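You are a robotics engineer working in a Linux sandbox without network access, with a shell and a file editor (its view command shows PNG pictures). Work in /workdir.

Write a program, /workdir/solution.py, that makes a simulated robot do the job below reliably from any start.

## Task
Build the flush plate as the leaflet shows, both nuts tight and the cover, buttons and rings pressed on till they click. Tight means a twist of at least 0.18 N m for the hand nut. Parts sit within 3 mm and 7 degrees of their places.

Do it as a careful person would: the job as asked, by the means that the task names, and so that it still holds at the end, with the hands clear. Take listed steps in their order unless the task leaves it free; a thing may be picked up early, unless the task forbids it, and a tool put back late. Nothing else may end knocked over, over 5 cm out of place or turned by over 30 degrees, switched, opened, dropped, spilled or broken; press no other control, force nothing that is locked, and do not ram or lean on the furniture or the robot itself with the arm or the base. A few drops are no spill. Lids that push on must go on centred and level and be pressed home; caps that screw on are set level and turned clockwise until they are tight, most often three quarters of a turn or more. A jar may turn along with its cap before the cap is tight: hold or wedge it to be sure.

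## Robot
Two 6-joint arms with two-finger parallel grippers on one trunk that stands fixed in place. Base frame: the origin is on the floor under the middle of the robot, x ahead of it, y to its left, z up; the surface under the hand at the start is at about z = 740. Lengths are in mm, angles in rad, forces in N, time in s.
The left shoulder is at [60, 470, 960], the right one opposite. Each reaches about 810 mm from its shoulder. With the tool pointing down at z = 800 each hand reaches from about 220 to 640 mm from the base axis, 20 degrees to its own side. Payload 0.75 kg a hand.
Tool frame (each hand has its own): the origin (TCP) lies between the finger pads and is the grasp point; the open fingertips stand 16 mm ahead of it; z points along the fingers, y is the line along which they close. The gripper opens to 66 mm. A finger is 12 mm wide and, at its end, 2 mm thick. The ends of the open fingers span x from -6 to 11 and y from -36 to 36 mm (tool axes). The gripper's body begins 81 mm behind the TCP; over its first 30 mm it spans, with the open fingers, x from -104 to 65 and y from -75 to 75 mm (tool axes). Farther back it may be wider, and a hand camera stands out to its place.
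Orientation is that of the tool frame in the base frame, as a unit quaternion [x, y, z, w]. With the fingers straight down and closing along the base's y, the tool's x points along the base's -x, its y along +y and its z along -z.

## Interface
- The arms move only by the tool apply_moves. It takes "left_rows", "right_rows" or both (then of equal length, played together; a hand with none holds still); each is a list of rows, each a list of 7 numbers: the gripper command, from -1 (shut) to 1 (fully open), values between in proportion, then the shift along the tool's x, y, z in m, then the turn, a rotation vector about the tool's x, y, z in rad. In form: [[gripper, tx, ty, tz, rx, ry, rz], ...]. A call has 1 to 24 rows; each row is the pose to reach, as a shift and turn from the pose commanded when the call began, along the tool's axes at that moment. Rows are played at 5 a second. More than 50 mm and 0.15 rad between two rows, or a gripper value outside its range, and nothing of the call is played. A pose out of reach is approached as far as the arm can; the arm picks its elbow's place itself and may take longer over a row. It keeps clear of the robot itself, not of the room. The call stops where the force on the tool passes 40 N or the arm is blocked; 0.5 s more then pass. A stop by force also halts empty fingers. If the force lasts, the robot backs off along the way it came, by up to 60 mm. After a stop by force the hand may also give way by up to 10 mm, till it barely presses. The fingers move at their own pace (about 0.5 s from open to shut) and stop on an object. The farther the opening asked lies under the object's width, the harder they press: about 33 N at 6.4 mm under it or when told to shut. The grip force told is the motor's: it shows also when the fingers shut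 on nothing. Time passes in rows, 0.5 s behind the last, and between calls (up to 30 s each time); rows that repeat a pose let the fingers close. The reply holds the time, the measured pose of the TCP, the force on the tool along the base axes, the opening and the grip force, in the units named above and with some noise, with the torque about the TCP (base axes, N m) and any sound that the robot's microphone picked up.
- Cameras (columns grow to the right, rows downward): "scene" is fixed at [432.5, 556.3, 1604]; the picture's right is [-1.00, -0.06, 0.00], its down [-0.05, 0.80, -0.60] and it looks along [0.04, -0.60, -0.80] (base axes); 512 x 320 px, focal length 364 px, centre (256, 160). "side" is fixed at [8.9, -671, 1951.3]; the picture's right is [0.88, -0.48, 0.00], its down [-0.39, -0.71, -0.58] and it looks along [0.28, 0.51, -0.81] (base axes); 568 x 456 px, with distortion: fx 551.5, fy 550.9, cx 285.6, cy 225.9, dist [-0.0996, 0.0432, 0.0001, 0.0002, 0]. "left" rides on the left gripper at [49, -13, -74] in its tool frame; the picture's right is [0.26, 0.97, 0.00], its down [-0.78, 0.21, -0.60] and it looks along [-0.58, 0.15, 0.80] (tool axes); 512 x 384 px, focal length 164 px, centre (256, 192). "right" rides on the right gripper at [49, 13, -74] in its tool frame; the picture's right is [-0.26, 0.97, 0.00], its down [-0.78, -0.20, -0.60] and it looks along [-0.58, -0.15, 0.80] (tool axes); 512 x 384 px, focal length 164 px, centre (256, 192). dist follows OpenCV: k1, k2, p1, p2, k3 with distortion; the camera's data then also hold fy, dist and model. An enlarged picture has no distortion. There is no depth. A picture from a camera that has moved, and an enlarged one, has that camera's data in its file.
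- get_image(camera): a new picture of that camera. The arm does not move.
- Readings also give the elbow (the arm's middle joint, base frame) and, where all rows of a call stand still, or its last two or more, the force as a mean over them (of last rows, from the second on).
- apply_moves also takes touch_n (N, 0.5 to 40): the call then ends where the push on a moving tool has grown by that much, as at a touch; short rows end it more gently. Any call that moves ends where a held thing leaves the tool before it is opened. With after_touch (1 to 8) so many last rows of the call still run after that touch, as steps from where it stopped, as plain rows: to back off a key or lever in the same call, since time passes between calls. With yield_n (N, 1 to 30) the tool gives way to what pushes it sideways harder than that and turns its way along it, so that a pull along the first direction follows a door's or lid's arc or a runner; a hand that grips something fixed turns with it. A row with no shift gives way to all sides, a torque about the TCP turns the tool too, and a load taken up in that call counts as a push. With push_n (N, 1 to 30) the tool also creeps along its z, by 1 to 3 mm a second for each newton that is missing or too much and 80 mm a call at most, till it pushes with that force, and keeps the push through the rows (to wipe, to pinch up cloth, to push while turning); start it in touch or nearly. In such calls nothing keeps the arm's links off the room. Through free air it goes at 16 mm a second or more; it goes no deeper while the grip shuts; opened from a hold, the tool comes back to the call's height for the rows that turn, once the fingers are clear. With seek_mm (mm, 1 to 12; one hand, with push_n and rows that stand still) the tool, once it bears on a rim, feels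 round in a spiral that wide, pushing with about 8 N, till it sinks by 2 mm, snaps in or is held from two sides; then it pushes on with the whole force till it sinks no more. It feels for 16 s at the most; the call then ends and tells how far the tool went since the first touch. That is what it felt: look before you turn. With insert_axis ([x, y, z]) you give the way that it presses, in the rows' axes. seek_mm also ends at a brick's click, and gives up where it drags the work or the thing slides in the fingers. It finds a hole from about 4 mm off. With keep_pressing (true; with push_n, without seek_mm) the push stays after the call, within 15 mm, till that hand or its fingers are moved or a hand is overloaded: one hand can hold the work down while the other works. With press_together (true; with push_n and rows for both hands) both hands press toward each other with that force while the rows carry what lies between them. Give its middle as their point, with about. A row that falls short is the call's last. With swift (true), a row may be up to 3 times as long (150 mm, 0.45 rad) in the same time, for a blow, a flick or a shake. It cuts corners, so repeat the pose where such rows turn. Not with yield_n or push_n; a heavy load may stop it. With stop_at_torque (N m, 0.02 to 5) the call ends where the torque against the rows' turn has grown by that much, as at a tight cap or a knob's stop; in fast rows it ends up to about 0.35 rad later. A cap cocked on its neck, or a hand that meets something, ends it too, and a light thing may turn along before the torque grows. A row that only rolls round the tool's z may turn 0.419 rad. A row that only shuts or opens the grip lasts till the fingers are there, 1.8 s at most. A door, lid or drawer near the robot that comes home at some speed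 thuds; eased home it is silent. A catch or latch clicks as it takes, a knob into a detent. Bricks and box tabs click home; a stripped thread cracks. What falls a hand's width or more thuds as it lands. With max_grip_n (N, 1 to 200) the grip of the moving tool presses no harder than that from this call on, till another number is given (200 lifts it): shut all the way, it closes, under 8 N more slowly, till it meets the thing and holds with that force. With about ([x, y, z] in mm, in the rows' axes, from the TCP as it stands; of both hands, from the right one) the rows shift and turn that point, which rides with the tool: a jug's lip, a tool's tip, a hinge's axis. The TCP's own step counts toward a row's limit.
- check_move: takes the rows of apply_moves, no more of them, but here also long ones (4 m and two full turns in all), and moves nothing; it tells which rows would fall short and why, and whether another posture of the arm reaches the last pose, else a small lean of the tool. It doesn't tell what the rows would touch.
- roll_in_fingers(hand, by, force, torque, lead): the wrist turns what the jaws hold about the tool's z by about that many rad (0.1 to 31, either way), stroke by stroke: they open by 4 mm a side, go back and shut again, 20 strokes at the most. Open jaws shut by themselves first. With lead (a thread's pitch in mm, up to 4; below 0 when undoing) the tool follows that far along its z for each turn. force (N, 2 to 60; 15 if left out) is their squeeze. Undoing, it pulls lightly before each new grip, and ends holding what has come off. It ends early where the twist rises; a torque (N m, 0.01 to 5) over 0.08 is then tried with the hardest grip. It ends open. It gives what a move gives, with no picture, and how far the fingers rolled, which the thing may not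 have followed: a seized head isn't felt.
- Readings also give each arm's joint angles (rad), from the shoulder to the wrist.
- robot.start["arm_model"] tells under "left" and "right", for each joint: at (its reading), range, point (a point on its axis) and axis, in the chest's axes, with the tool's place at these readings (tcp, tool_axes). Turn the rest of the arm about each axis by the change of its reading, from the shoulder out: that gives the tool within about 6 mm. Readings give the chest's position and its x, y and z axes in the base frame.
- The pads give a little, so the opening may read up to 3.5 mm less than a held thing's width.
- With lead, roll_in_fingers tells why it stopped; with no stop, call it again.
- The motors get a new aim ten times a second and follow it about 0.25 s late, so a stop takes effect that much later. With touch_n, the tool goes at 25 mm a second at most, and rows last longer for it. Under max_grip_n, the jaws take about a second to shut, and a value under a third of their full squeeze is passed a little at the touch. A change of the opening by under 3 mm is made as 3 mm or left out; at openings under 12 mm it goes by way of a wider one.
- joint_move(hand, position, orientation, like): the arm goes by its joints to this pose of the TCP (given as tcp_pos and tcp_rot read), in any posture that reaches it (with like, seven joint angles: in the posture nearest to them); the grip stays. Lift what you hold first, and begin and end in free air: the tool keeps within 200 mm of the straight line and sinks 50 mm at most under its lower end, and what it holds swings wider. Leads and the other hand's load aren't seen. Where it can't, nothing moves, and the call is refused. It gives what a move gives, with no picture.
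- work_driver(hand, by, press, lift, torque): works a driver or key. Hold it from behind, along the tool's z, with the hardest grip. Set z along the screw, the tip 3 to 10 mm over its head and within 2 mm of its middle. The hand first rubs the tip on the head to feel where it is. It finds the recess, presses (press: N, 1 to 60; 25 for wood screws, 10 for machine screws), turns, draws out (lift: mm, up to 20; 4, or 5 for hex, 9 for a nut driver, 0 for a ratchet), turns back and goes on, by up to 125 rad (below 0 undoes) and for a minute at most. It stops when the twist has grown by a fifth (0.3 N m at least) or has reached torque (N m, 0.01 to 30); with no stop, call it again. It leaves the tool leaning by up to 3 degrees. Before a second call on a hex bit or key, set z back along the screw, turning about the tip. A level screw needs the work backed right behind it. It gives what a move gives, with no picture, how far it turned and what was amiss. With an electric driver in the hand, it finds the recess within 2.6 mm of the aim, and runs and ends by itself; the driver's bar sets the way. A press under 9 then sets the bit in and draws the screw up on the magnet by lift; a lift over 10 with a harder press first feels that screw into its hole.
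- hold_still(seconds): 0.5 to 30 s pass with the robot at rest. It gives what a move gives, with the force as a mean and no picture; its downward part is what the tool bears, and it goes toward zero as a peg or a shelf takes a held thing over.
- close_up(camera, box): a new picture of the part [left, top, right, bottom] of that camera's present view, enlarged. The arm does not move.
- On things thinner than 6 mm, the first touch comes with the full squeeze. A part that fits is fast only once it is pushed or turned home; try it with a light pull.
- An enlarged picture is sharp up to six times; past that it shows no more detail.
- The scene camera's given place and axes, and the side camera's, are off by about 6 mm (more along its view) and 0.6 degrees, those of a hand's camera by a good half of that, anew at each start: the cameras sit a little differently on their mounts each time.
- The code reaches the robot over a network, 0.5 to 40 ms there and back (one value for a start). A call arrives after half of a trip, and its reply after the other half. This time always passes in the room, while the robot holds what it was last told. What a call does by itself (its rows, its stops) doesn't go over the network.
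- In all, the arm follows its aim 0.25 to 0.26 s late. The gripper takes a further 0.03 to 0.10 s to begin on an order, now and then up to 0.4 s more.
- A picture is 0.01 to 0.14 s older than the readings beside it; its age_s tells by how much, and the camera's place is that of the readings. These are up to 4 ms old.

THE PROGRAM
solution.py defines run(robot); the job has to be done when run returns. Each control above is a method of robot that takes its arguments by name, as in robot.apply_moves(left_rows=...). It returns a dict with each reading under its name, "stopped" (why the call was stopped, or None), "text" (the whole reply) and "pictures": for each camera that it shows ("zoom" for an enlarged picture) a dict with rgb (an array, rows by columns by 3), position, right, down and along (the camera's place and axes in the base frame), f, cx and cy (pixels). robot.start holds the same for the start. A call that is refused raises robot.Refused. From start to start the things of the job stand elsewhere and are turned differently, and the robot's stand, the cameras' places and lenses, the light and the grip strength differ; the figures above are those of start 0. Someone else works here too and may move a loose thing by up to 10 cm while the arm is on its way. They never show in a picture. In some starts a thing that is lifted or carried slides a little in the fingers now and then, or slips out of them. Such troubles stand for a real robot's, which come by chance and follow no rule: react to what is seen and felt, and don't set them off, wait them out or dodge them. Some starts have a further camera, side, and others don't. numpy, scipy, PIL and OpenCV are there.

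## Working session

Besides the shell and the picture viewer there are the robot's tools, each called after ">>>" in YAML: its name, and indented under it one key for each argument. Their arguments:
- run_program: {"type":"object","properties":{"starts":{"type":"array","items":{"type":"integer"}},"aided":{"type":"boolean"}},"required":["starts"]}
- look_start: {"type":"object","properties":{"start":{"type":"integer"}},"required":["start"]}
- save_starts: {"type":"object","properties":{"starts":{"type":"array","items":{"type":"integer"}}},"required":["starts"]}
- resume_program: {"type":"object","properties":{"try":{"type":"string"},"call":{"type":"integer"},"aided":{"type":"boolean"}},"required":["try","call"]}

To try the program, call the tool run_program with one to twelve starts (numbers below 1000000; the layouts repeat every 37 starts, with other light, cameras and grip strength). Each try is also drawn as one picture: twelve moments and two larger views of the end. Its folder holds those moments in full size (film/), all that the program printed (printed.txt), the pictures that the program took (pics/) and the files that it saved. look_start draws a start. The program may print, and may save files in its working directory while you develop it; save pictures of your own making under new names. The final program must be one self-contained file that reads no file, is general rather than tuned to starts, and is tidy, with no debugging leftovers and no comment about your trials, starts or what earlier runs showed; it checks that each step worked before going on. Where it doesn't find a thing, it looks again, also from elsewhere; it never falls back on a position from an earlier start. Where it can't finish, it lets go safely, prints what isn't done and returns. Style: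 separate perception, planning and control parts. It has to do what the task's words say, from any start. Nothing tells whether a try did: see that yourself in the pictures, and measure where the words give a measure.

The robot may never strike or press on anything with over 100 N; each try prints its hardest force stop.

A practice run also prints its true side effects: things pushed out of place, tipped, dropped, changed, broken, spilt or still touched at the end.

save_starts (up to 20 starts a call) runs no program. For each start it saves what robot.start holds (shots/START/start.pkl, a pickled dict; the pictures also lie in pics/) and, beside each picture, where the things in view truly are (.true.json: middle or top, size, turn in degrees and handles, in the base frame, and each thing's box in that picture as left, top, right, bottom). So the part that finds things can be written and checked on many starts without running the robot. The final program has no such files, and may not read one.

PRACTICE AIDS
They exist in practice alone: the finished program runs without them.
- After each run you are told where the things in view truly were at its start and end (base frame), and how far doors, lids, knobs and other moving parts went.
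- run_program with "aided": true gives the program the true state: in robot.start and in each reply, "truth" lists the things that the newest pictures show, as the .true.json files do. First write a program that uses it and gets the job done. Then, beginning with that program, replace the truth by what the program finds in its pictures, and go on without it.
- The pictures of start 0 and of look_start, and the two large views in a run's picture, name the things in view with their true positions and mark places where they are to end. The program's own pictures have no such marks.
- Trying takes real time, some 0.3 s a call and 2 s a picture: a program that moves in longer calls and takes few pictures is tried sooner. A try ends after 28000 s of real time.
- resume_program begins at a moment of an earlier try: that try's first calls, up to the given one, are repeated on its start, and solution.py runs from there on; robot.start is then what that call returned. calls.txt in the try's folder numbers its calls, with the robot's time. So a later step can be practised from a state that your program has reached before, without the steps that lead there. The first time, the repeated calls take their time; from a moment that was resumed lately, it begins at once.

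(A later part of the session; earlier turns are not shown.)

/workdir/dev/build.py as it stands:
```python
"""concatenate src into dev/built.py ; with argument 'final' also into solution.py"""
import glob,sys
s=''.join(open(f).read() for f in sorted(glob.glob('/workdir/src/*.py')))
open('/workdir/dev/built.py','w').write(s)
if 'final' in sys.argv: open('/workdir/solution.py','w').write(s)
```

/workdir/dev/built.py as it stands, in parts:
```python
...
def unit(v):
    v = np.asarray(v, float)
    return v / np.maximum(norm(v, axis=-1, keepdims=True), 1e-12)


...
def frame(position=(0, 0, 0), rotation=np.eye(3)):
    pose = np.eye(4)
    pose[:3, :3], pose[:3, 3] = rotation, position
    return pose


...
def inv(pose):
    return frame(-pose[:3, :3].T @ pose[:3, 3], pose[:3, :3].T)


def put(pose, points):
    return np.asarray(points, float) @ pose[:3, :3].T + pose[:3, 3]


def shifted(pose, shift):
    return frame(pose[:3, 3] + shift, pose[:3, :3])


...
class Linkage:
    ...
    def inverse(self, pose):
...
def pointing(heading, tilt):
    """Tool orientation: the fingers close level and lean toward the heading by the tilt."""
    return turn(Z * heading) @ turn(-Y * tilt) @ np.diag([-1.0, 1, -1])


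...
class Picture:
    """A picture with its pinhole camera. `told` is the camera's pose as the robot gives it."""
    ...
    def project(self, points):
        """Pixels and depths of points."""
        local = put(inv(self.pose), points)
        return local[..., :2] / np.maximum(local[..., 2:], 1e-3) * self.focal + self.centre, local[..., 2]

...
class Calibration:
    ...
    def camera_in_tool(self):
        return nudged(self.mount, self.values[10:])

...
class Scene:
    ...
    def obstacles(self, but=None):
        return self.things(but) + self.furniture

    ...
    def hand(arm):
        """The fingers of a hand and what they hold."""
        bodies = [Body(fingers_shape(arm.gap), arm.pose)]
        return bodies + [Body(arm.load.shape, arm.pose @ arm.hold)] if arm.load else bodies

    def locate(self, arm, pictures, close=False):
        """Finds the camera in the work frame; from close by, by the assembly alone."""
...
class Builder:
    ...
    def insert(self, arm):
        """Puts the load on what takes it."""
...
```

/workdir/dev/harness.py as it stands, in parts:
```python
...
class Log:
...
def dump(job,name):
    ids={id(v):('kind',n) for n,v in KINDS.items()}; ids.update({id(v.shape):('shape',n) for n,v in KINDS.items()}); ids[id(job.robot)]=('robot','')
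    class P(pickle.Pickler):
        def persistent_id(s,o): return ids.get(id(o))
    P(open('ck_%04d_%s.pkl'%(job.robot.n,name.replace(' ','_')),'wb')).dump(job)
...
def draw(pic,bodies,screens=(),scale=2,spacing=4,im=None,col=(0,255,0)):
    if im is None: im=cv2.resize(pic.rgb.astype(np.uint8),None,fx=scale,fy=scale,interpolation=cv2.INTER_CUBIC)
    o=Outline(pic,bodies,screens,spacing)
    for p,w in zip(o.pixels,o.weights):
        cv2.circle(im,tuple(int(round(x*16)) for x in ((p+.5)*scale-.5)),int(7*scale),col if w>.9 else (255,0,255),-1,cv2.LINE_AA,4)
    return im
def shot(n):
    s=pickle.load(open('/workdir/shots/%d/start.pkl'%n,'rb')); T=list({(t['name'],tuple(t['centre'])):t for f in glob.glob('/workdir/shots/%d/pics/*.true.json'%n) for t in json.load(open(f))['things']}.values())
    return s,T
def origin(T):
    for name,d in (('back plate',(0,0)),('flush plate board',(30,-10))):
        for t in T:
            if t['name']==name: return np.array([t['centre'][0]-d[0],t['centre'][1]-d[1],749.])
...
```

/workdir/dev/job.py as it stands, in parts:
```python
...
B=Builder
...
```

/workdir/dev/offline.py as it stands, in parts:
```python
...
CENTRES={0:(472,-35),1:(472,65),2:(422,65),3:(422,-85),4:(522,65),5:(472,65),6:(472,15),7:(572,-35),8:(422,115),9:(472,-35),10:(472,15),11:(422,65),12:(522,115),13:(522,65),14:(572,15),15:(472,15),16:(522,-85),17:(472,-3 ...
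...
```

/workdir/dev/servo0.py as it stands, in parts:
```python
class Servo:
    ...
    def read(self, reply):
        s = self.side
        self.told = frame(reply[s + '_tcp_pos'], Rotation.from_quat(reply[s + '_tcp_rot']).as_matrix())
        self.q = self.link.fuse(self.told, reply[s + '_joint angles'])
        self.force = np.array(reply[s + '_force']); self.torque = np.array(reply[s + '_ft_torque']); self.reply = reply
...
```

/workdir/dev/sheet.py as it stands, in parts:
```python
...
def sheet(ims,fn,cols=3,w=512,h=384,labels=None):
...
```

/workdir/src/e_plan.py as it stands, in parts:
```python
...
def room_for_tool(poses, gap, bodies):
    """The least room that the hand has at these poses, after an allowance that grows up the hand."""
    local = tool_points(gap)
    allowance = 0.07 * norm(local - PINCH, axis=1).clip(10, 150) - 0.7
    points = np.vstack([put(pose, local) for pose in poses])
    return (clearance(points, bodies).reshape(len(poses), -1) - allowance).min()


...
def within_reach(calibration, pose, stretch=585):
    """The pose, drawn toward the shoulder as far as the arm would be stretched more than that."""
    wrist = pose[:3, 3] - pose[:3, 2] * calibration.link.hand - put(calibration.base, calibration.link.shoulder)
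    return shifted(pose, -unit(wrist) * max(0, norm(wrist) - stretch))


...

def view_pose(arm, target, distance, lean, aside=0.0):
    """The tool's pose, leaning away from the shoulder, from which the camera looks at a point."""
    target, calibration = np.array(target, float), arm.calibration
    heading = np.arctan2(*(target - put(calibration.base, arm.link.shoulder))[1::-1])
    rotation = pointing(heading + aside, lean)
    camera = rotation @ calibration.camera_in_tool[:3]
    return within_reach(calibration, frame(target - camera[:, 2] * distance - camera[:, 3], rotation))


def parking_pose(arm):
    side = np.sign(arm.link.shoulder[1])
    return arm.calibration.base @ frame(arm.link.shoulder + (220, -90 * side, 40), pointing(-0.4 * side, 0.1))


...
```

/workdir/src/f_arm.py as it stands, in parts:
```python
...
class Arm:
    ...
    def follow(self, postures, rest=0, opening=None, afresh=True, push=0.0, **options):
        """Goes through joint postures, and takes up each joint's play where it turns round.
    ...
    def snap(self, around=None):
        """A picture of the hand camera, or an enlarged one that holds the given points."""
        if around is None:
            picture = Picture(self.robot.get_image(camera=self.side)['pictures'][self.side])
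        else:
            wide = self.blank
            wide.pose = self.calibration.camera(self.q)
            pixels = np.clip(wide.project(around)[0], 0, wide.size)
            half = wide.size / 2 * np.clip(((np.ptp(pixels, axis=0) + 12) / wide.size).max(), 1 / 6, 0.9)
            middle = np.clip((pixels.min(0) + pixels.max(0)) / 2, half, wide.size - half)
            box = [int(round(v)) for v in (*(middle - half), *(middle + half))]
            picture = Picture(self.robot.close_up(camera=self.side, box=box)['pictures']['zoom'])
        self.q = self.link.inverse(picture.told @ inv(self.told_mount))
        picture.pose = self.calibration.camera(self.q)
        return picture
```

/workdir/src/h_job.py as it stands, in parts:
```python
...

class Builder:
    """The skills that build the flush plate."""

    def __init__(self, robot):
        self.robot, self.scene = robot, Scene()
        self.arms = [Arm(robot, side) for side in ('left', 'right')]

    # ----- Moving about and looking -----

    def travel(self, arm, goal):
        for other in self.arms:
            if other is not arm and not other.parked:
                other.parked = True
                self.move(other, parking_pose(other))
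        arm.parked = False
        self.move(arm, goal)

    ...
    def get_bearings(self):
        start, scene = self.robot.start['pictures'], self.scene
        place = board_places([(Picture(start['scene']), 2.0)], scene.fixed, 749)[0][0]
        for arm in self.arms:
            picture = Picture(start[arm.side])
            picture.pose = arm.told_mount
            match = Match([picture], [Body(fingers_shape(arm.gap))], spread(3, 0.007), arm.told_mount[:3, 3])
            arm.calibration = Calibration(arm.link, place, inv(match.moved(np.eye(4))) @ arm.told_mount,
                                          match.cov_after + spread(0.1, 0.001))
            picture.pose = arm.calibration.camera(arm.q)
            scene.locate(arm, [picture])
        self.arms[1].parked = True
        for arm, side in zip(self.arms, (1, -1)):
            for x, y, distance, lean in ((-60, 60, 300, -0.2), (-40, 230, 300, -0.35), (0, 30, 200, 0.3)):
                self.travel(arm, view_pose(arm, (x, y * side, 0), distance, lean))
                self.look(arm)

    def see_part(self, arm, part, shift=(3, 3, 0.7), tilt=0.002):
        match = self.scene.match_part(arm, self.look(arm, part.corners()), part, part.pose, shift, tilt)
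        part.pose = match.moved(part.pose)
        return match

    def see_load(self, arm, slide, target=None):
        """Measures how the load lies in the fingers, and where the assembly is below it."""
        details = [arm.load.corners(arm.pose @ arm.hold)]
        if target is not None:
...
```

```bash
cd /workdir && cut -c1-170 runs/032_start14/printed.txt | head -75
```

```text
strokes left 45.0 7
      locate left [ 0.03  0.47 -0.28  0.16  0.68 -3.14] share 0.73 n 617
[100]     up 0 h 0.9 [  0.64  -0.88  -0.    -2.04 -10.23  -0.82]
[103]     low 3 h -3.9 [  1.75  -0.31   0.   -13.7  -14.34  -2.66] Fz 3.8
[104]   0.0 off [-1.76 -0.21 -3.88] gap 41.8 0 T 0.12/0.22 Fz 4 tau [-1.63 -0.44  1.94  0.06  1.95  0.06] lag [ -1.  -6.  14.  -7. -13.  12.]
[106]   0.0 off [-0.73 -3.19 -2.68] gap 26.8 26 T 0.11/0.25 Fz 9 tau [-2.18 -4.25 -0.79 -0.23  1.03  0.18] lag [-1.  2. 24. -8. -7.  5.]
[108]   0.8 off [-1.25 -2.52 -0.56] gap 26.4 26 T 0.14/0.24 Fz 8 tau [-1.28 -3.45 -0.29  0.    0.99  0.2 ] lag [ 1.  5. 20. -9.  1.  1.]
[111]   part far hand nut [-0.62 -0.15 -0.35  0.5  -3.89  0.  ] share 0.84 n 391 [42.18 -0.03 23.8 ]
     truth far hand nut [42.  0. 32.] 148.0 0 [24. 41.]
[112]   1.6 off [-1.34 -2.6  -0.11] gap 26.8 26 T 0.12/0.17 Fz 3 tau [-0.5  -2.27 -1.34 -0.02 -0.44  0.17] lag [-1.  4. 17. -3.  1. -2.]
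[114]   2.4 off [-0.95 -2.49 -0.53] gap 26.4 24 T 0.10/0.21 Fz 7 tau [-0.91 -3.37 -0.73  0.04  0.51  0.25] lag [ -1.  10.   8.   2.   8. -17.]
[116]   3.2 off [-1.33 -1.85 -0.98] gap 26.8 25 T 0.13/0.24 Fz 7 tau [-0.52 -3.3  -0.43  0.03  0.73  0.16] lag [-2.  9. 14.  0.  1. -3.]
[118]   4.1 off [-2.2  -2.97 -0.14] gap 26.4 24 T 0.14/0.26 Fz 7 tau [-0.72 -3.76 -0.84  0.02  0.5   0.22] lag [ -1.  12.   6.   3.   7. -12.]
[121]   part far hand nut [-0.01  0.13 -0.57 -0.18  0.24 -0.  ] share 0.79 n 395 [41.99  0.13 23.24]
     truth far hand nut [41.  0. 32.] -37.0 0 [23. 40.]
[122]   4.9 off [-1.39 -4.05  0.63] gap 26.4 26 T 0.20/0.30 Fz 5 tau [-1.02 -2.9  -0.95 -0.21  0.11  0.08] lag [ 3.  4. 20. -9.  8.  4.]
[124]   5.7 off [-0.88 -2.74 -0.53] gap 26.8 26 T 0.07/0.19 Fz 9 tau [-0.82 -3.99 -0.44 -0.04  1.08  0.17] lag [ -0.   3.  26. -11.  -7.  11.]
[126]   6.5 off [-1.09 -2.71 -0.34] gap 26.4 24 T 0.23/0.34 Fz 6 tau [-0.85 -3.36 -0.79 -0.15  0.39  0.09] lag [ 1.  6. 21. -8. -0. -2.]
[128]   7.3 off [-1.32 -2.04 -0.13] gap 26.8 26 T 0.11/0.23 Fz 8 tau [-0.95 -3.78 -0.47 -0.04  0.93  0.16] lag [  1.   9.  12. -12.   4.  10.]
[131]   part far hand nut [ 0.1  -0.06 -0.55 -0.23  0.32  0.  ] share 0.83 n 391 [42.1  -0.06 22.69]
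     truth far hand nut [41.  0. 31.] 131.0 0 [23. 40.]
[132]   8.1 off [-0.55 -1.87  1.33] gap 26.4 26 T 0.15/0.23 Fz 5 tau [-0.74 -2.62 -0.48  0.11  0.4   0.23] lag [  2.   8.  11.  -6.   9. -10.]
[134]   8.9 off [-1.5  -3.12 -1.05] gap 26.8 26 T 0.09/0.21 Fz 8 tau [-1.09 -3.57 -0.4  -0.08  0.93  0.16] lag [  1.   5.  21. -12.   1.  11.]
[136]   9.7 off [-1.89 -2.23  0.46] gap 26.4 24 T 0.15/0.25 Fz 7 tau [-1.05 -3.01  0.03  0.02  1.08  0.15] lag [ 0.  3. 21. -4. -1.  2.]
[138]  10.5 off [-1.06 -3.4   0.56] gap 26.6 26 T 0.15/0.26 Fz 6 tau [-1.12 -3.02 -0.45 -0.15  0.65  0.11] lag [ 1.  6. 17. -8.  2.  8.]
[141]   part far hand nut [-0.04  0.18 -0.48 -0.41  0.    0.  ] share 0.80 n 395 [41.96  0.18 22.21]
     truth far hand nut [41.  0. 31.] -57.0 0 [22. 39.]
[142]  11.3 off [-1.85 -4.18  1.46] gap 26.6 26 T 0.15/0.26 Fz 5 tau [-1.28 -3.   -0.89 -0.13  0.25  0.16] lag [  1.   5.  18. -10.   1.   5.]
[144]  12.2 off [-1.08 -2.3  -0.18] gap 26.4 24 T 0.13/0.24 Fz 7 tau [-0.51 -4.05 -1.3  -0.06  0.23  0.17] lag [ 0.  7. 16. -8. -0.  2.]
[146]  13.0 off [-1.75 -3.02 -0.44] gap 26.8 26 T 0.17/0.29 Fz 8 tau [-0.58 -4.02 -0.82 -0.06  0.6   0.13] lag [ 1. 11.  8. -9.  9.  4.]
[148]  13.8 off [-1.25 -1.16 -0.81] gap 26.4 24 T 0.16/0.29 Fz 9 tau [-0.87 -4.01 -0.46  0.01  1.    0.19] lag [ -1.   2.  27. -11. -11.   2.]
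[151]   part far hand nut [ 0.03  0.08 -0.47 -0.14  0.12 -0.  ] share 0.79 n 393 [42.03  0.08 21.73]
     truth far hand nut [41.  0. 30.] 115.0 0 [22. 39.]
[152]  14.6 off [-0.9  -2.96  0.84] gap 26.8 26 T 0.10/0.21 Fz 7 tau [-0.76 -3.54 -0.81 -0.05  0.5   0.18] lag [ 1.  7. 11. -8.  8.  3.]
[154]  15.4 off [-2.36 -2.22 -1.35] gap 26.4 25 T 0.09/0.22 Fz 9 tau [-0.88 -4.47 -0.77  0.04  0.92  0.24] lag [-0.  3. 24. -9. -4.  0.]
[156]  16.2 off [-2.02 -1.95  0.18] gap 26.6 26 T -0.07/-0.04 Fz 4 tau [ 0.61 -4.45 -3.65 -0.21 -1.58  0.13] lag [ 0.  4. 20. -8. -2.  6.]
[158]  17.0 off [-0.85 -1.82  0.2 ] gap 26.6 25 T 0.14/0.26 Fz 9 tau [-0.55 -3.83 -0.02 -0.    1.35  0.1 ] lag [ -0.   2.  29. -16. -10.  17.]
[161]   part far hand nut [ 0.    0.14 -0.51 -0.24  0.34 -0.  ] share 0.82 n 393 [42.    0.14 21.22]
     truth far hand nut [41.  0. 30.] -70.0 0 [21. 38.]
[162]  17.8 off [-1.8  -2.55  0.4 ] gap 26.4 26 T 0.13/0.23 Fz 7 tau [-0.73 -2.78  0.06  0.09  0.97  0.19] lag [  1.   1.  27. -15.  -6.   9.]
[164]  18.6 off [-1.21 -1.81  0.09] gap 26.8 25 T 0.11/0.23 Fz 9 tau [-0.22 -4.19 -0.58 -0.03  0.91  0.13] lag [-1.  7. 17. -2. -0. -1.]
[166]  19.4 off [-1.52 -2.11 -0.3 ] gap 26.4 24 T 0.14/0.28 Fz 8 tau [-1.41 -3.91 -0.79 -0.1   0.69  0.21] lag [ -1.  10.   8.   4.   6. -13.]
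[168]  20.2 off [-1.83 -2.53 -0.85] gap 26.8 25 T 0.15/0.25 Fz 7 tau [-0.62 -3.6  -0.97 -0.06  0.35  0.15] lag [ 2.  7. 17. -8.  4.  7.]
[171]   part far hand nut [ 0.06  0.07 -0.63 -0.26  0.17 -0.  ] share 0.78 n 392 [42.06  0.07 20.59]
     truth far hand nut [41.  0. 29.] 99.0 0 [21. 38.]
[172]  21.1 off [-1.12 -2.79  1.67] gap 26.4 25 T 0.11/0.22 Fz 7 tau [-1.19 -2.9   0.07  0.12  1.07  0.25] lag [ -1.   6.  12.  -1.   3. -13.]
[174]  21.9 off [-0.77 -1.59 -0.8 ] gap 26.8 26 T 0.11/0.25 Fz 9 tau [-1.43 -4.28 -0.46 -0.13  1.21  0.15] lag [-1.  8. 14. -2. -2. -3.]
[176]  22.7 off [-0.51 -2.27 -0.26] gap 26.4 25 T 0.12/0.22 Fz 7 tau [-1.   -3.04 -0.06  0.06  1.03  0.19] lag [-1.  4. 20. -9. -5.  5.]
[178]  23.5 off [-1.05 -2.2  -0.72] gap 26.6 26 T 0.15/0.26 Fz 6 tau [-1.46 -3.18 -0.66 -0.2   0.57  0.1 ] lag [ 1. 11.  8. -6.  7.  3.]
[181]   part far hand nut [-0.27  0.24 -0.43 -0.41 -1.02  0.  ] share 0.75 n 393 [41.73  0.24 20.16]
     truth far hand nut [41.  0. 29.] -86.0 0 [20. 37.]
[182]  24.3 off [-2.83 -3.68  1.17] gap 26.6 25 T 0.16/0.27 Fz 7 tau [-1.04 -3.26 -0.49 -0.02  0.69  0.17] lag [  1.   3.  21. -11.  -2.   4.]
[184]  25.1 off [-1.22 -2.17 -0.62] gap 26.4 25 T 0.10/0.22 Fz 9 tau [-1.22 -3.89 -0.33 -0.01  1.14  0.21] lag [ 1.  4. 23. -9. -3.  3.]
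[186]  25.9 off [-0.65 -1.4  -0.  ] gap 26.8 26 T 0.13/0.23 Fz 8 tau [-0.51 -4.07 -0.85 -0.08  0.67  0.13] lag [ 1.  6. 21. -6. -1.  5.]
[188]  26.7 off [-0.28 -3.11 -0.19] gap 26.4 24 T 0.15/0.25 Fz 9 tau [-0.28 -5.27 -2.04 -0.12  0.05  0.15] lag [ 2.  4. 23. -9.  1.  6.]
[191]   part far hand nut [-0.11  0.22 -0.55 -0.23 -0.47  0.  ] share 0.80 n 394 [41.89  0.22 19.61]
     truth far hand nut [41.  0. 28.] 86.0 0 [20. 37.]
[192]  27.5 off [-0.53 -3.26  0.92] gap 26.8 26 T 0.16/0.25 Fz 5 tau [-1.11 -2.64 -0.65 -0.08  0.31  0.15] lag [  3.   7.  14. -14.   8.   9.]
[194]  28.3 off [-2.16 -1.95 -0.71] gap 26.4 25 T 0.13/0.26 Fz 9 tau [-0.98 -4.32 -0.64 -0.01  0.98  0.19] lag [-1.  4. 21. -2. -2. -6.]
[196]  29.2 off [-1.61 -1.58 -0.58] gap 26.8 24 T 0.14/0.28 Fz 8 tau [-1.55 -4.39 -1.21 -0.23  0.55  0.14] lag [ 0. 11.  8. -1.  7.  0.]
[198]  30.0 off [-1.27 -2.55 -0.34] gap 26.4 24 T 0.14/0.25 Fz 7 tau [-0.96 -3.71 -0.85 -0.02  0.53  0.2 ] lag [  2.   9.  12. -12.   6.   4.]
[201]   part far hand nut [-0.23  0.31 -0.35 -0.41 -0.85  0.  ] share 0.76 n 389 [41.77  0.31 19.26]
     truth far hand nut [41.  0. 27.] -97.0 0 [19. 36.]
[202]  30.8 off [-2.02 -3.37 -0.13] gap 26.6 26 T 0.15/0.26 Fz 8 tau [-0.76 -3.78 -0.58 -0.04  0.8   0.14] lag [  1.   1.  26. -10.  -3.  11.]
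[204]  31.6 off [-0.4  -3.01  0.85] gap 26.6 25 T 0.13/0.26 Fz 10 tau [-1.33 -4.29 -0.43 -0.13  1.27  0.13] lag [ -2.  -0.  28.  -6. -10.   7.]
[206]  32.4 off [-1.85 -3.    0.28] gap 26.4 24 T 0.15/0.26 Fz 8 tau [-0.66 -4.07 -0.73 -0.01  0.8   0.15] lag [  1.  -0.  32. -13.  -6.   7.]
[208]  33.2 off [-0.54 -1.52 -0.19] gap 26.8 26 T 0.15/0.27 Fz 10 tau [-0.77 -4.48 -0.57 -0.06  1.13  0.13] lag [-1.  3. 25. -5. -9.  3.]
[211]   part far hand nut [-0.03  0.11 -0.66 -0.14  0.25 -0.  ] share 0.76 n 394 [41.97  0.11 18.6 ]
     truth far hand nut [41.  0. 27.] 72.0 0 [18. 35.]
[212]  34.0 off [-1.03 -3.47  1.27] gap 26.4 26 T 0.13/0.25 Fz 8 tau [-1.33 -3.69 -0.66  0.04  0.73  0.27] lag [ 0.  4. 17. -6.  3. -5.]
[214]  34.8 off [-1.23 -2.38 -0.8 ] gap 26.8 26 T 0.06/0.14 Fz 6 tau [-0.83 -3.72 -1.81 -0.13 -0.2   0.17] lag [  1.   2.  23. -15.  -4.  11.]
[216]  35.6 off [-0.81 -2.24 -0.43] gap 26.4 25 T 0.18/0.30 Fz 8 tau [-0.78 -3.38 -0.17 -0.12  1.05  0.05] lag [ -1.   1.  28. -11.  -9.  11.]
[218]  36.4 off [-1.42 -3.18 -0.43] gap 26.4 26 T 0.19/0.29 Fz 7 tau [-0.28 -4.15 -1.41 -0.03  0.11  0.16] lag [ 0. 10. 11. -0.  8. -2.]
[221]   part far hand nut [-0.1   0.5  -0.43 -0.68 -0.37 -0.  ] share 0.75 n 392 [41.9   0.5  18.17]
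     truth far hand nut [41.  0. 26.] -119.0 0 [18. 35.]
```

```bash
cd /workdir && ls runs; for r in runs/01[5-9]* runs/02[0-5]*; do echo "== $r $(wc -l < $r/printed.txt) $(grep -c -i 'nut' $r/printed.txt)"; done
```

```text
002_start0
003_start10
004_start2
005_start0
005_start6
006_start2
007_start0
007_start5
008_start5
010_start10
010_start6
011_start10
012_start10
013_start6
014_start6
015_start6
016_start6
017_start6
018_start6
019_start6
020_start6
021_start6
022_start6
023_start6
024_start6
025_start6
026_start6
027_start6
028_start6
029_start6
030_start6
031_start14
032_start14
== runs/015_start6 41 0
== runs/016_start6 48 3
== runs/017_start6 1 0
== runs/018_start6 19 4
== runs/019_start6 15 2
== runs/020_start6 13 0
== runs/021_start6 31 0
== runs/022_start6 50 0
== runs/023_start6 45 0
== runs/024_start6 45 0
== runs/025_start6 3 0
```

```bash
cd /workdir && for r in 019 020 021 022; do echo == $r; cut -c1-200 runs/${r}_start6/printed.txt | tail -32; done; cat runs/022_start6/solution.py
```

```text
== 019
     [-0.4   1.9  16.73] axis [14.2  -8.35] F [-5.8  7.   1.3] lead [ 1.8   1.9   3.9   3.7  -5.96 -2.62]
     [ 0.42  1.84 15.71] axis [ 11.06 -10.22] F [-9.3  9.3  3.3] lead [-0.21  4.51  0.43  2.84 -6.54 -6.27]
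     [ 0.51  1.07 15.2 ] axis [10.4  -8.07] F [-10.2  12.    4.4] lead [-1.09  7.99  0.01  2.77 -4.02 -3.28]
     [-0.72  1.98 10.03] axis [ 16.74 -18.11] F [-9.6 10.9  1.5] lead [ -1.02   0.17   7.04   1.07 -10.62  -2.15]
     [-0.66  1.55  6.52] axis [ 15.15 -18.31] F [-0.2  0.6  5.7] lead [-0.82  4.82  9.48 -0.41 -6.34 -1.54]
  held [  0.01  -0.01  -0.04  -3.44 -19.63   0.45] share 0.84 n 396 at [-42.34   0.28  23.96] axis [ 0.08 -2.82]
     truth near hand nut [-42.  -1.  32.] -26.0 0 [24. 41.]
    press 4 [-0.66  1.26  6.5 ] axis [ 1.57 -1.76] F [ 0.5 -0.6  9.8] lead [-0.82 15.12 11.96 -0.31 -0.72 -1.53]
    press 8 [-0.57  1.26  6.52] axis [ 1.9  -2.21] F [-3.8  3.3 13.3] lead [-0.94 23.21 19.09 -0.23  0.49 -1.61]
     [-0.73  0.44  6.65] axis [-4.87 -2.45] F [-8.8 10.1  3. ] lead [ 4.92 10.38 -0.92 -3.85  0.93 15.55]
[-0.13  0.05  0.06]
     [-1.12  0.12  6.32] axis [-0.98  7.52] F [-1.3  0.9  4.6] lead [ 2.62 10.69 -3.4   4.78  3.48  2.11]
[0.11 0.09 0.05]
  held [ 0.07 -0.02 -0.19  5.14  0.35 -0.77] share 0.81 n 397 at [-42.16  -0.14  23.76] axis [1.48 2.06]
     truth near hand nut [-42.  -1.  32.] -95.0 0 [24. 41.]
== 020
3.1134896731528987 25 0.0 [590, 590, 590, 591, 591, 591, 592, 592, 592, 592, 592, 592, 592, 592, 592, 592, 592, 592, 592, 591, 591, 591, 590, 590, 590]
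0 back h 2.4 [0.2 0.1] trims 1 h -0.4 dz -2.56 gap 26.7 9.6 F [ 12.4 -15.3  -4.7] T [-0.05  0.09  0.  ] lead 10 155.0 33.0
1 back h -0.5 [1.01 0.15] trims 0 h -0.5 dz -2.07 gap 26.7 8.9 F [ 11.6 -15.5   0. ] T [-0.13  0.    0.03] lead 10 -23.0 31.0
2 back h 1.2 [1.23 0.74] trims 0 h 1.2 dz 2.03 gap 26.7 9.4 F [  9.  -10.1  -0.3] T [-0.01  0.1   0.08] lead 15 157.0 31.0
3 back h 0.5 [0.19 0.96] trims 0 h 0.5 dz -1.06 gap 26.7 9.3 F [ 0.3 -0.1 -0.4] T [-0.23 -0.02  0.03] lead 10 -23.0 31.0
4 back h 1.0 [0.19 0.72] trims 0 h 1.0 dz -1.93 gap 26.7 10.3 F [ 14.2 -17.2  -4.3] T [0.29 0.21 0.02] lead 2 157.0 30.0
5 back h -1.0 [0.27 0.09] trims 0 h -1.0 dz 0.98 gap 26.7 9.6 F [ 7.2 -8.2 -6.3] T [-0.14 -0.17  0.03] lead 8 -24.0 30.0
6 back h 4.0 [-0.8   0.87] trims 1 h -0.5 dz 2.01 gap 26.7 10.3 F [ 12.8 -16.7  -5.3] T [ 0.09 -0.07  0.06] lead 10 156.0 30.0
7 back h 3.7 [-0.18  0.58] trims 1 h 1.4 dz -0.83 gap 26.7 9.9 F [-3.5  5.  -5.2] T [-0.14  0.01  0.03] lead 8 -24.0 30.0
8 back h 0.4 [-0.33 -0.33] trims 0 h 0.4 dz 0.45 gap 26.7 10.2 F [ 14.1 -18.   -4.9] T [0.29 0.19 0.01] lead 2 156.0 28.0
9 back h 7.5 [-0.37  0.1 ] trims 2 h -1.7 dz 0.45 gap 26.7 10.4 F [ 10.7 -13.3  -4.4] T [ 0.06 -0.01  0.06] lead 3 -24.0 29.0
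10 back h -0.8 [0.92 0.42] trims 0 h -0.8 dz 1.99 gap 26.7 9.4 F [ 4.2 -4.4 -5.7] T [-0.15 -0.17  0.05] lead 6 155.0 27.0
11 back h 2.1 [-1.3  -0.25] trims 2 h 1.3 dz 0.65 gap 26.7 9.6 F [  8.5 -10.   -4.1] T [ 0.09 -0.06  0.1 ] lead 15 -22.0 27.0
== 021
0.14 gap 26.2 Fz -2.0 T 0.13 lead 15 -28.0 28.0 -90.0 []
0.32 gap 26.2 Fz -1.6 T 0.17 lead 20 -38.0 28.0 -90.0 []
0.35 gap 26.2 Fz -1.9 T 0.17 lead 21 -39.0 29.0 -90.0 []
0.39 gap 26.2 Fz -2.3 T 0.22 lead 26 -41.0 29.0 -90.0 []
0.42 gap 26.2 Fz -1.4 T 0.2 lead 22 -43.0 29.0 -90.0 []
0.46 gap 26.2 Fz -2.7 T 0.22 lead 24 -44.0 29.0 -90.0 []
0.49 gap 26.2 Fz -1.3 T 0.24 lead 24 -46.0 29.0 -90.0 []
0.53 gap 26.2 Fz -3.8 T 0.29 lead 28 -48.0 30.0 -90.0 []
0.56 gap 26.2 Fz -0.7 T 0.26 lead 33 -49.0 29.0 -90.0 []
0.60 gap 26.2 Fz -1.5 T 0.31 lead 29 -51.0 29.0 -90.0 []
0.63 gap 26.2 Fz -0.9 T 0.34 lead 39 -52.0 29.0 -90.0 []
0.67 gap 26.2 Fz -1.3 T 0.35 lead 42 -53.0 29.0 -90.0 []
0.70 gap 26.2 Fz -0.8 T 0.39 lead 40 -55.0 29.0 -90.0 []
0.74 gap 26.2 Fz -2.2 T 0.42 lead 42 -56.0 28.0 -90.0 []
0.77 gap 26.2 Fz -3.9 T 0.47 lead 45 -57.0 29.0 -90.0 []
0.81 gap 26.2 Fz -3.3 T 0.46 lead 53 -59.0 29.0 -90.0 []
0.84 gap 26.2 Fz -2.2 T 0.49 lead 53 -60.0 30.0 -90.0 []
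0.88 gap 26.2 Fz -1.9 T 0.49 lead 57 -62.0 30.0 -90.0 []
0.91 gap 26.2 Fz -1.4 T 0.55 lead 59 -63.0 30.0 -90.0 []
0.95 gap 26.2 Fz -2.2 T 0.56 lead 59 -65.0 30.0 -90.0 []
0.98 gap 26.5 Fz -1.5 T 0.51 lead 52 -65.0 30.0 -90.0 []
1.02 gap 26.7 Fz -0.8 T 0.44 lead 51 -66.0 30.0 -90.0 []
1.05 gap 26.7 Fz -1.3 T 0.4 lead 48 -66.0 30.0 -90.0 []
1.09 gap 26.7 Fz -2.5 T 0.43 lead 43 -66.0 30.0 -90.0 []
1.12 gap 26.7 Fz -0.5 T 0.36 lead 39 -67.0 32.0 -90.0 []
1.16 gap 26.7 Fz -0.5 T 0.33 lead 32 -67.0 32.0 -90.0 []
1.19 gap 26.7 Fz -0.6 T 0.35 lead 34 -67.0 32.0 -90.0 []
1.23 gap 26.7 Fz -0.1 T 0.34 lead 28 -67.0 32.0 -90.0 []
1.26 gap 26.7 Fz -0.7 T 0.22 lead 25 -67.0 32.0 -90.0 []
1.29 gap 26.5 Fz -1.4 T 0.21 lead 24 -67.0 30.0 -90.0 []
1.33 gap 26.2 Fz -2.2 T 0.17 lead 13 -67.0 28.0 -90.0 []
== 022
  held [ 0.15 -0.01 -0.75 -7.36  8.85  1.91] share 0.92 n 152 at [-120.24   19.98   22.51] axis [12.67  8.01]
    up 3 h 6.1 [  0.21  -0.74   0.     4.93 -10.04  -1.08]
  held [ 0.09  0.02 -0.11  1.36  1.41 -0.34] share 0.90 n 152 at [  0.19 -41.11  22.96] axis [4.91 2.31]
    up 1 h 3.6 [-0.47 -0.3   0.    6.57 -8.13  1.58]
    low 2 h 9.0 [-1.61 -0.48  0.    6.91 -1.64 -1.7 ] Fz 10.6
    stuck [1.61 0.48 8.99] axis [1.64 6.91] F [-0.2 -1.3 10.6] lead [  0.16  12.11  13.47  -0.48 -11.92  -0.23]
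  held [-0.05 -0.01  0.    1.13 -3.82 -0.3 ] share 0.83 n 152 at [ -0.72 -42.53  15.34] axis [0.47 2.9 ]
    up 4 h 5.1 [-0.22  0.08  0.    3.94  1.18  1.56]
    low 2 h 8.7 [-0.44 -0.27  0.    6.89 -1.05  1.91] Fz 6.5
    stuck [0.44 0.27 8.72] axis [1.05 6.89] F [-1.1 -1.6  6.5] lead [-0.14  8.01  8.78  3.09 -9.32 -3.44]
  held [  1.04   0.27  -0.78 -10.67  43.51   3.41] share 0.80 n 153 at [ -2.24 -43.3   18.32] axis [48.05 28.18]
    up 3 h 5.9 [-0.12  0.17  0.    2.43 -3.4   2.32]
    low 3 h 10.6 [ 0.33 -0.41  0.    0.49 -4.78  0.66] Fz 10.4
    stuck [-0.33  0.41 10.65] axis [4.78 0.49] F [ 2.4  2.1 10.4] lead [-1.63 14.44 10.86 -4.01 -1.35  1.81]
  held [ -0.95  -0.24   0.59  11.86 -40.78  -3.76] share 0.90 n 152 at [ -1.14 -43.29  16.33] axis [-25.08  -7.68]
    up 3 h 6.9 [ 0.44  0.19 -0.   -3.37  2.05  2.11]
    low 2 h 9.9 [-1.42 -0.9   0.   -5.16  9.8  -0.74] Fz 7.5
    stuck [1.42 0.9  9.89] axis [-9.8  -5.17] F [ 0.  -0.8  7.5] lead [-0.2   6.36 11.16  1.73 -8.92 -3.12]
Traceback (most recent call last):
  File "solution.py", line 5, in run
    try: main(C)
         ~~~~^^^
  File "solution.py", line 11, in main
    p=C.P[n]; a=C.pick(p,f); C.carry(a,p.entry); pt=C.enter(a,(p.entry-p.seat)[2,3]); C.press(a,[6],pt); C.release(a); dump(C,n)
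                                                    ~~~~~~~^^^^^^^^^^^^^^^^^^^^^^^^^
  File "/workdir/dev/exp.py", line 101, in enter
    raise RuntimeError('no entry')
RuntimeError: no entry
import sys; sys.path.insert(0,'/workdir/dev')
from exp import *
def run(robot):
    C=restore(robot,'020','snug'); C.fresh()
    try: main(C)
    finally: C.robot.save()
def main(C):
    p=C.P['near hand nut']; a=C.L; p.pose=p.seat; a.set_gap(45); a.go(raised(a.pose,40),pace=8)
    C.from_truth(C.robot.last_truth,[C.P['red push rod'],C.P['blue push rod']])
    for n,f in (('red push rod',200),('blue push rod',200),('spring on the red rod',12),('spring on the blue rod',12)):
        p=C.P[n]; a=C.pick(p,f); C.carry(a,p.entry); pt=C.enter(a,(p.entry-p.seat)[2,3]); C.press(a,[6],pt); C.release(a); dump(C,n)
```

```bash
cd /workdir
cat dev/sheet.py; ls runs/031_start14/pics | head -20; python - <<'E'
import glob,cv2,numpy as np
fs=sorted(glob.glob('/workdir/runs/031_start14/pics/*.png')); print(fs[:12])
fs=[f for f in fs if not f.split('/')[-1].startswith('000')][:6]
ims=[cv2.imread(f) for f in fs]; print([i.shape for i in ims])
cv2.imwrite('/tmp/a.jpg',np.vstack([np.hstack(ims[:3]),np.hstack(ims[3:])]))
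E
```

```text
import sys, cv2, numpy as np
def sheet(ims,fn,cols=3,w=512,h=384,labels=None):
    rows=(len(ims)+cols-1)//cols
    W=np.zeros((rows*h,cols*w,3),np.uint8)
    for i,m in enumerate(ims):
        m=np.ascontiguousarray(m); s=min(w/m.shape[1],h/m.shape[0])
        if abs(s-1)>1e-3: m=cv2.resize(m,None,fx=s,fy=s,interpolation=cv2.INTER_AREA if s<1 else cv2.INTER_CUBIC)
        m=m[:h,:w].copy()
        if labels: cv2.putText(m,str(labels[i]),(4,16),0,0.5,(255,0,255),1)
        W[(i//cols)*h:(i//cols)*h+m.shape[0],(i%cols)*w:(i%cols)*w+m.shape[1]]=m
    cv2.imwrite(fn,W[...,::-1])
if __name__=='__main__':
    f=sys.argv[2:]
    sheet([cv2.imread(n)[...,::-1] for n in f],sys.argv[1],labels=[n.split('/')[-1] for n in f])
000_left.json
000_left.png
000_right.json
000_right.png
000_scene.json
000_scene.png
000_side.json
000_side.png
002_left.json
002_left.png
005_left.json
005_left.png
007_left.json
007_left.png
011_right.json
011_right.png
014_right.json
014_right.png
016_right.json
016_right.png
['/workdir/runs/031_start14/pics/000_left.png', '/workdir/runs/031_start14/pics/000_right.png', '/workdir/runs/031_start14/pics/000_scene.png', '/workdir/runs/031_start14/pics/000_side.png', '/workdir/runs/031_start14/pics/002_left.png', '/workdir/runs/031_start14/pics/005_left.png', '/workdir/runs/031_start14/pics/007_left.png', '/workdir/runs/031_start14/pics/011_right.png', '/workdir/runs/031_start14/pics/014_right.png', '/workdir/runs/031_start14/pics/016_right.png', '/workdir/runs/031_start14/pics/023_left.png', '/workdir/runs/031_start14/pics/024_zoom.png']
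[(384, 512, 3), (384, 512, 3), (384, 512, 3), (384, 512, 3), (384, 512, 3), (384, 512, 3)]
```

View /tmp/a.jpg

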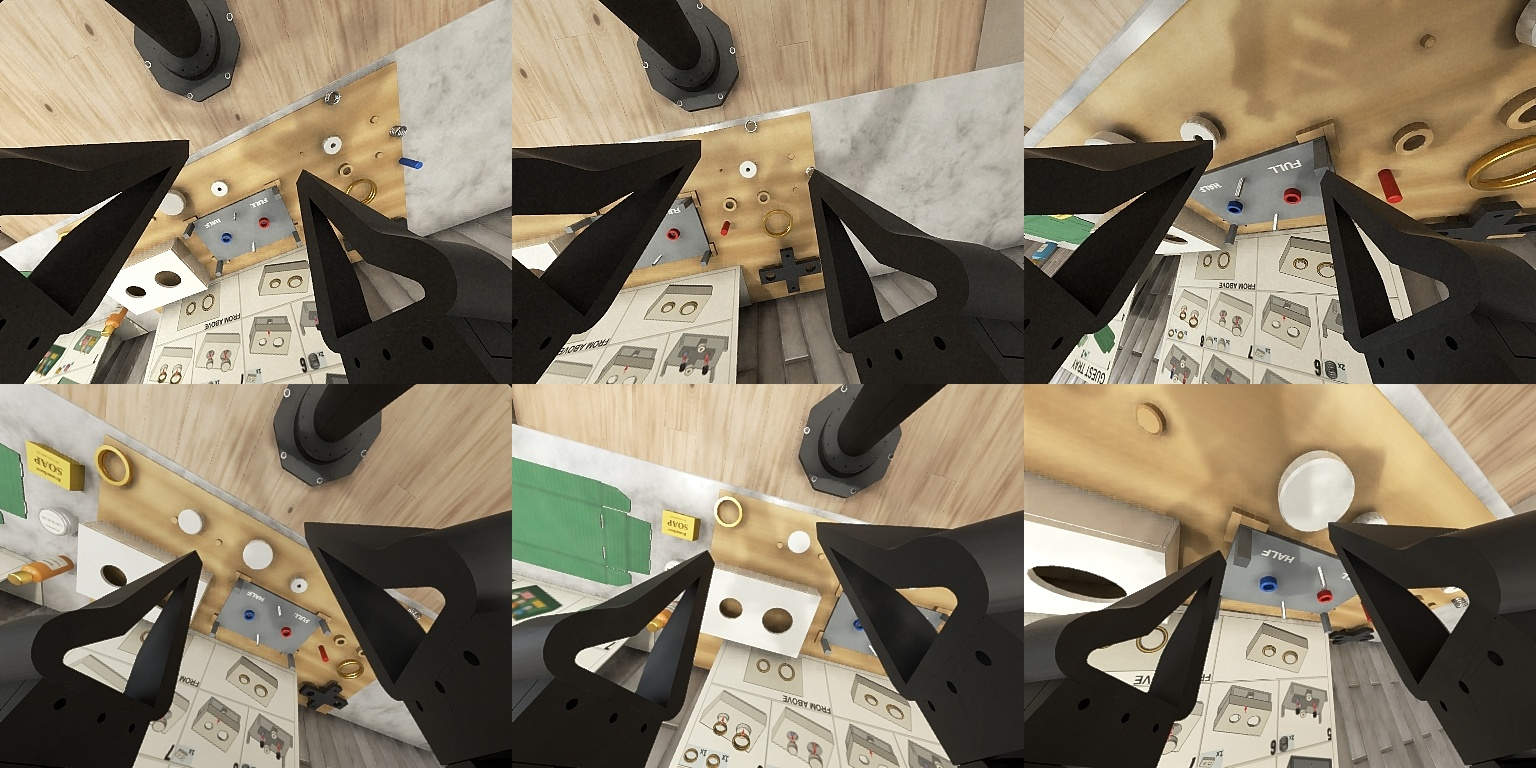

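```bash
cd /workdir/dev && cat > /tmp/p.py <<'E'
import sys; sys.path.insert(0,'/workdir/dev')
from offline import *
im=np.full((800,520,3),255,np.uint8)
def px(x,y): return int(260+x*1.0),int(400-y*1.0)
cv2.rectangle(im,px(-160,-340),px(220,320),(0,0,0),1); cv2.rectangle(im,px(-61,-94),px(61,94),(0,0,0),1); cv2.rectangle(im,px(-41,-332),px(89,-136),(0,0,0),1)
col={'hand nut':(128,128,128),'red push rod':(0,0,255),'blue push rod':(255,0,0),'return spring':(0,160,0),'large flush button':(255,0,255),'small flush button':(255,128,255),'large trim ring':(0,160,255),'small trim ring':(0,220,220)}
rad={'hand nut':14,'red push rod':6,'blue push rod':6,'return spring':9,'large flush button':23,'small flush button':17,'large trim ring':29,'small trim ring':23}
for n in range(24):
    st,T=shot(n); o=np.array([*CENTRES[n],749.])
    for t in T:
        if t['name'] in col:
            c=np.array(t['centre'])-o; odd=t['tilt']>2 or abs(t['foot_top_z'][0]-749)>1.5
            cv2.circle(im,px(*c[:2]),rad[t['name']] if odd else 3,col[t['name']],1 if odd else -1)
            if odd: print(n,t['name'],c,t['tilt'],np.array(t['foot_top_z'])-749)
cv2.imwrite('/tmp/a.png',im)
E
python /tmp/p.py
```

```text
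5 small flush button [-145. -383.    3.] 0 [-9. 15.]
8 hand nut [-147.  328.    3.] 57 [-17.  23.]
15 hand nut [-108.  269.    9.] 3 [-1. 18.]
20 small flush button [-151. -398.    3.] 0 [-9. 15.]
23 hand nut [-138.  329.    4.] 63 [-17.  24.]
```

View /tmp/a.png

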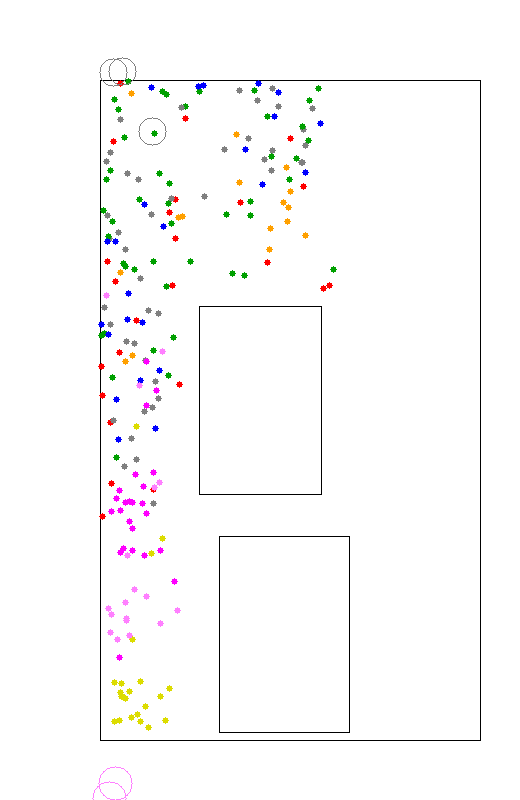

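```bash
cd /workdir && python - <<'E'
p='src/f_arm.py'; s=open(p).read()
s=s.replace('''        if around is None:
            picture = Picture(self.robot.get_image(camera=self.side)['pictures'][self.side])
        else:
            wide = self.blank
            wide.pose = self.calibration.camera(self.q)
            pixels = np.clip(wide.project(around)[0], 0, wide.size)
            half = wide.size / 2 * np.clip(((np.ptp(pixels, axis=0) + 12) / wide.size).max(), 1 / 6, 0.9)
            middle = np.clip((pixels.min(0) + pixels.max(0)) / 2, half, wide.size - half)
            box = [int(round(v)) for v in (*(middle - half), *(middle + half))]
            picture = Picture(self.robot.close_up(camera=self.side, box=box)['pictures']['zoom'])
        self.q = self.link.inverse(picture.told @ inv(self.told_mount))
''','''        if around is None:
            return self._placed(self.robot.get_image(camera=self.side)['pictures'][self.side])
        wide = self.blank
        wide.pose = self.calibration.camera(self.q)
        pixels = np.clip(wide.project(around)[0], 0, wide.size)
        half = wide.size / 2 * np.clip(((np.ptp(pixels, axis=0) + 12) / wide.size).max(), 1 / 6, 0.9)
        middle = np.clip((pixels.min(0) + pixels.max(0)) / 2, half, wide.size - half)
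        return self._placed(self._enlarged(middle - half, middle + half))

    def mosaic(self):
        """The camera's whole view, put together from its enlarged quarters."""
        half = self.blank.size // 2
        tiles = [[self._enlarged(half * (i, j), half * (i + 1, j + 1)) for i in (0, 1)] for j in (0, 1)]
        return self._placed(dict(tiles[0][0], rgb=np.vstack([np.hstack([t['rgb'] for t in row]) for row in tiles])))

    def _enlarged(self, low, high):
        return self.robot.close_up(camera=self.side, box=[int(round(v)) for v in (*low, *high)])['pictures']['zoom']

    def _placed(self, data):
        picture = Picture(data)
        self.q = self.link.inverse(picture.told @ inv(self.told_mount))
''')
open(p,'w').write(s)
p='src/e_plan.py'; s=open(p).read()
a=s.index('def view_pose'); b=s.index('def parking_pose')
s=s[:a]+'''def view_pose(arm, target, bodies, distance=250, lean=0.8, aside=0.0):
    """A pose of the tool, leaning away from the shoulder, that has a point in the upper half of
    the camera's picture, which the fingers leave free."""
    target, calibration = np.array(target, float), arm.calibration
    heading = np.arctan2(*(target - put(calibration.base, arm.link.shoulder))[1::-1])
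    rotation = pointing(heading + aside, lean)
    camera = rotation @ calibration.camera_in_tool[:3]
    pose = frame(target - camera[:, :3] @ unit((0, -0.5, 1)) * distance - camera[:, 3], rotation)
    while room_for_tool([within_reach(calibration, pose)], arm.OPEN, bodies) < 25:
        pose = shifted(pose, (-10, 0, 3))
    return within_reach(calibration, pose)


'''+s[b:]
open(p,'w').write(s)
p='src/h_job.py'; s=open(p).read()
a=s.index('        self.arms[1].parked = True'); b=s.index('    def see_part')
s=s[:a]+'''        self.arms[1].parked = True

    def survey(self):
        views = []
        for arm, targets in zip(self.arms, VIEWS):
            for x, y, distance, lean in targets:
                arm.opening = arm.OPEN
                self.travel(arm, view_pose(arm, (x, y, 0), self.scene.obstacles(), distance, lean))
                picture = arm.mosaic()
                self.scene.locate(arm, [picture])
                views.append((picture, self.scene.hand(arm)))
        return views

'''+s[b:]
s=s.replace('''class Builder:''','''VIEWS = ([(-110, 90, 300, 0.2), (-110, 270, 240, 0.5), (10, 240, 240, 0.8), (-70, 50, 230, 0.8)],
         [(-110, -90, 300, 0.2), (-110, -360, 240, 0.5), (-60, -230, 240, 0.8), (-70, -50, 230, 0.8)])


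class Builder:''')
open(p,'w').write(s)
E
python dev/build.py
cat > solution.py <<'E'
import sys; sys.path.insert(0,'/workdir/dev')
from job import *
def run(robot):
    s=B(Log(robot)); s.o=origin(robot.start['truth']); s.get_bearings(); views=s.survey()
    T={}
    for c in s.robot.calls:
        for t in c[2].get('truth') or []: T[t['name'],tuple(t['centre'])]=t
    out=[(dict(told=p.told,pose=p.pose,focal=p.focal,centre=p.centre,jpg=cv2.imencode('.jpg',p.rgb.astype(np.uint8),[1,97])[1]),h[0].pose) for p,h in views]
    pickle.dump((out,list(T.values()),s.o),open('survey.pkl','wb'))
    sheet([draw(p,s.scene.fixed+h,scale=1,spacing=8) for p,h in views],'survey.jpg',cols=3,w=640,h=480)
E
```

```text
(no output)
```

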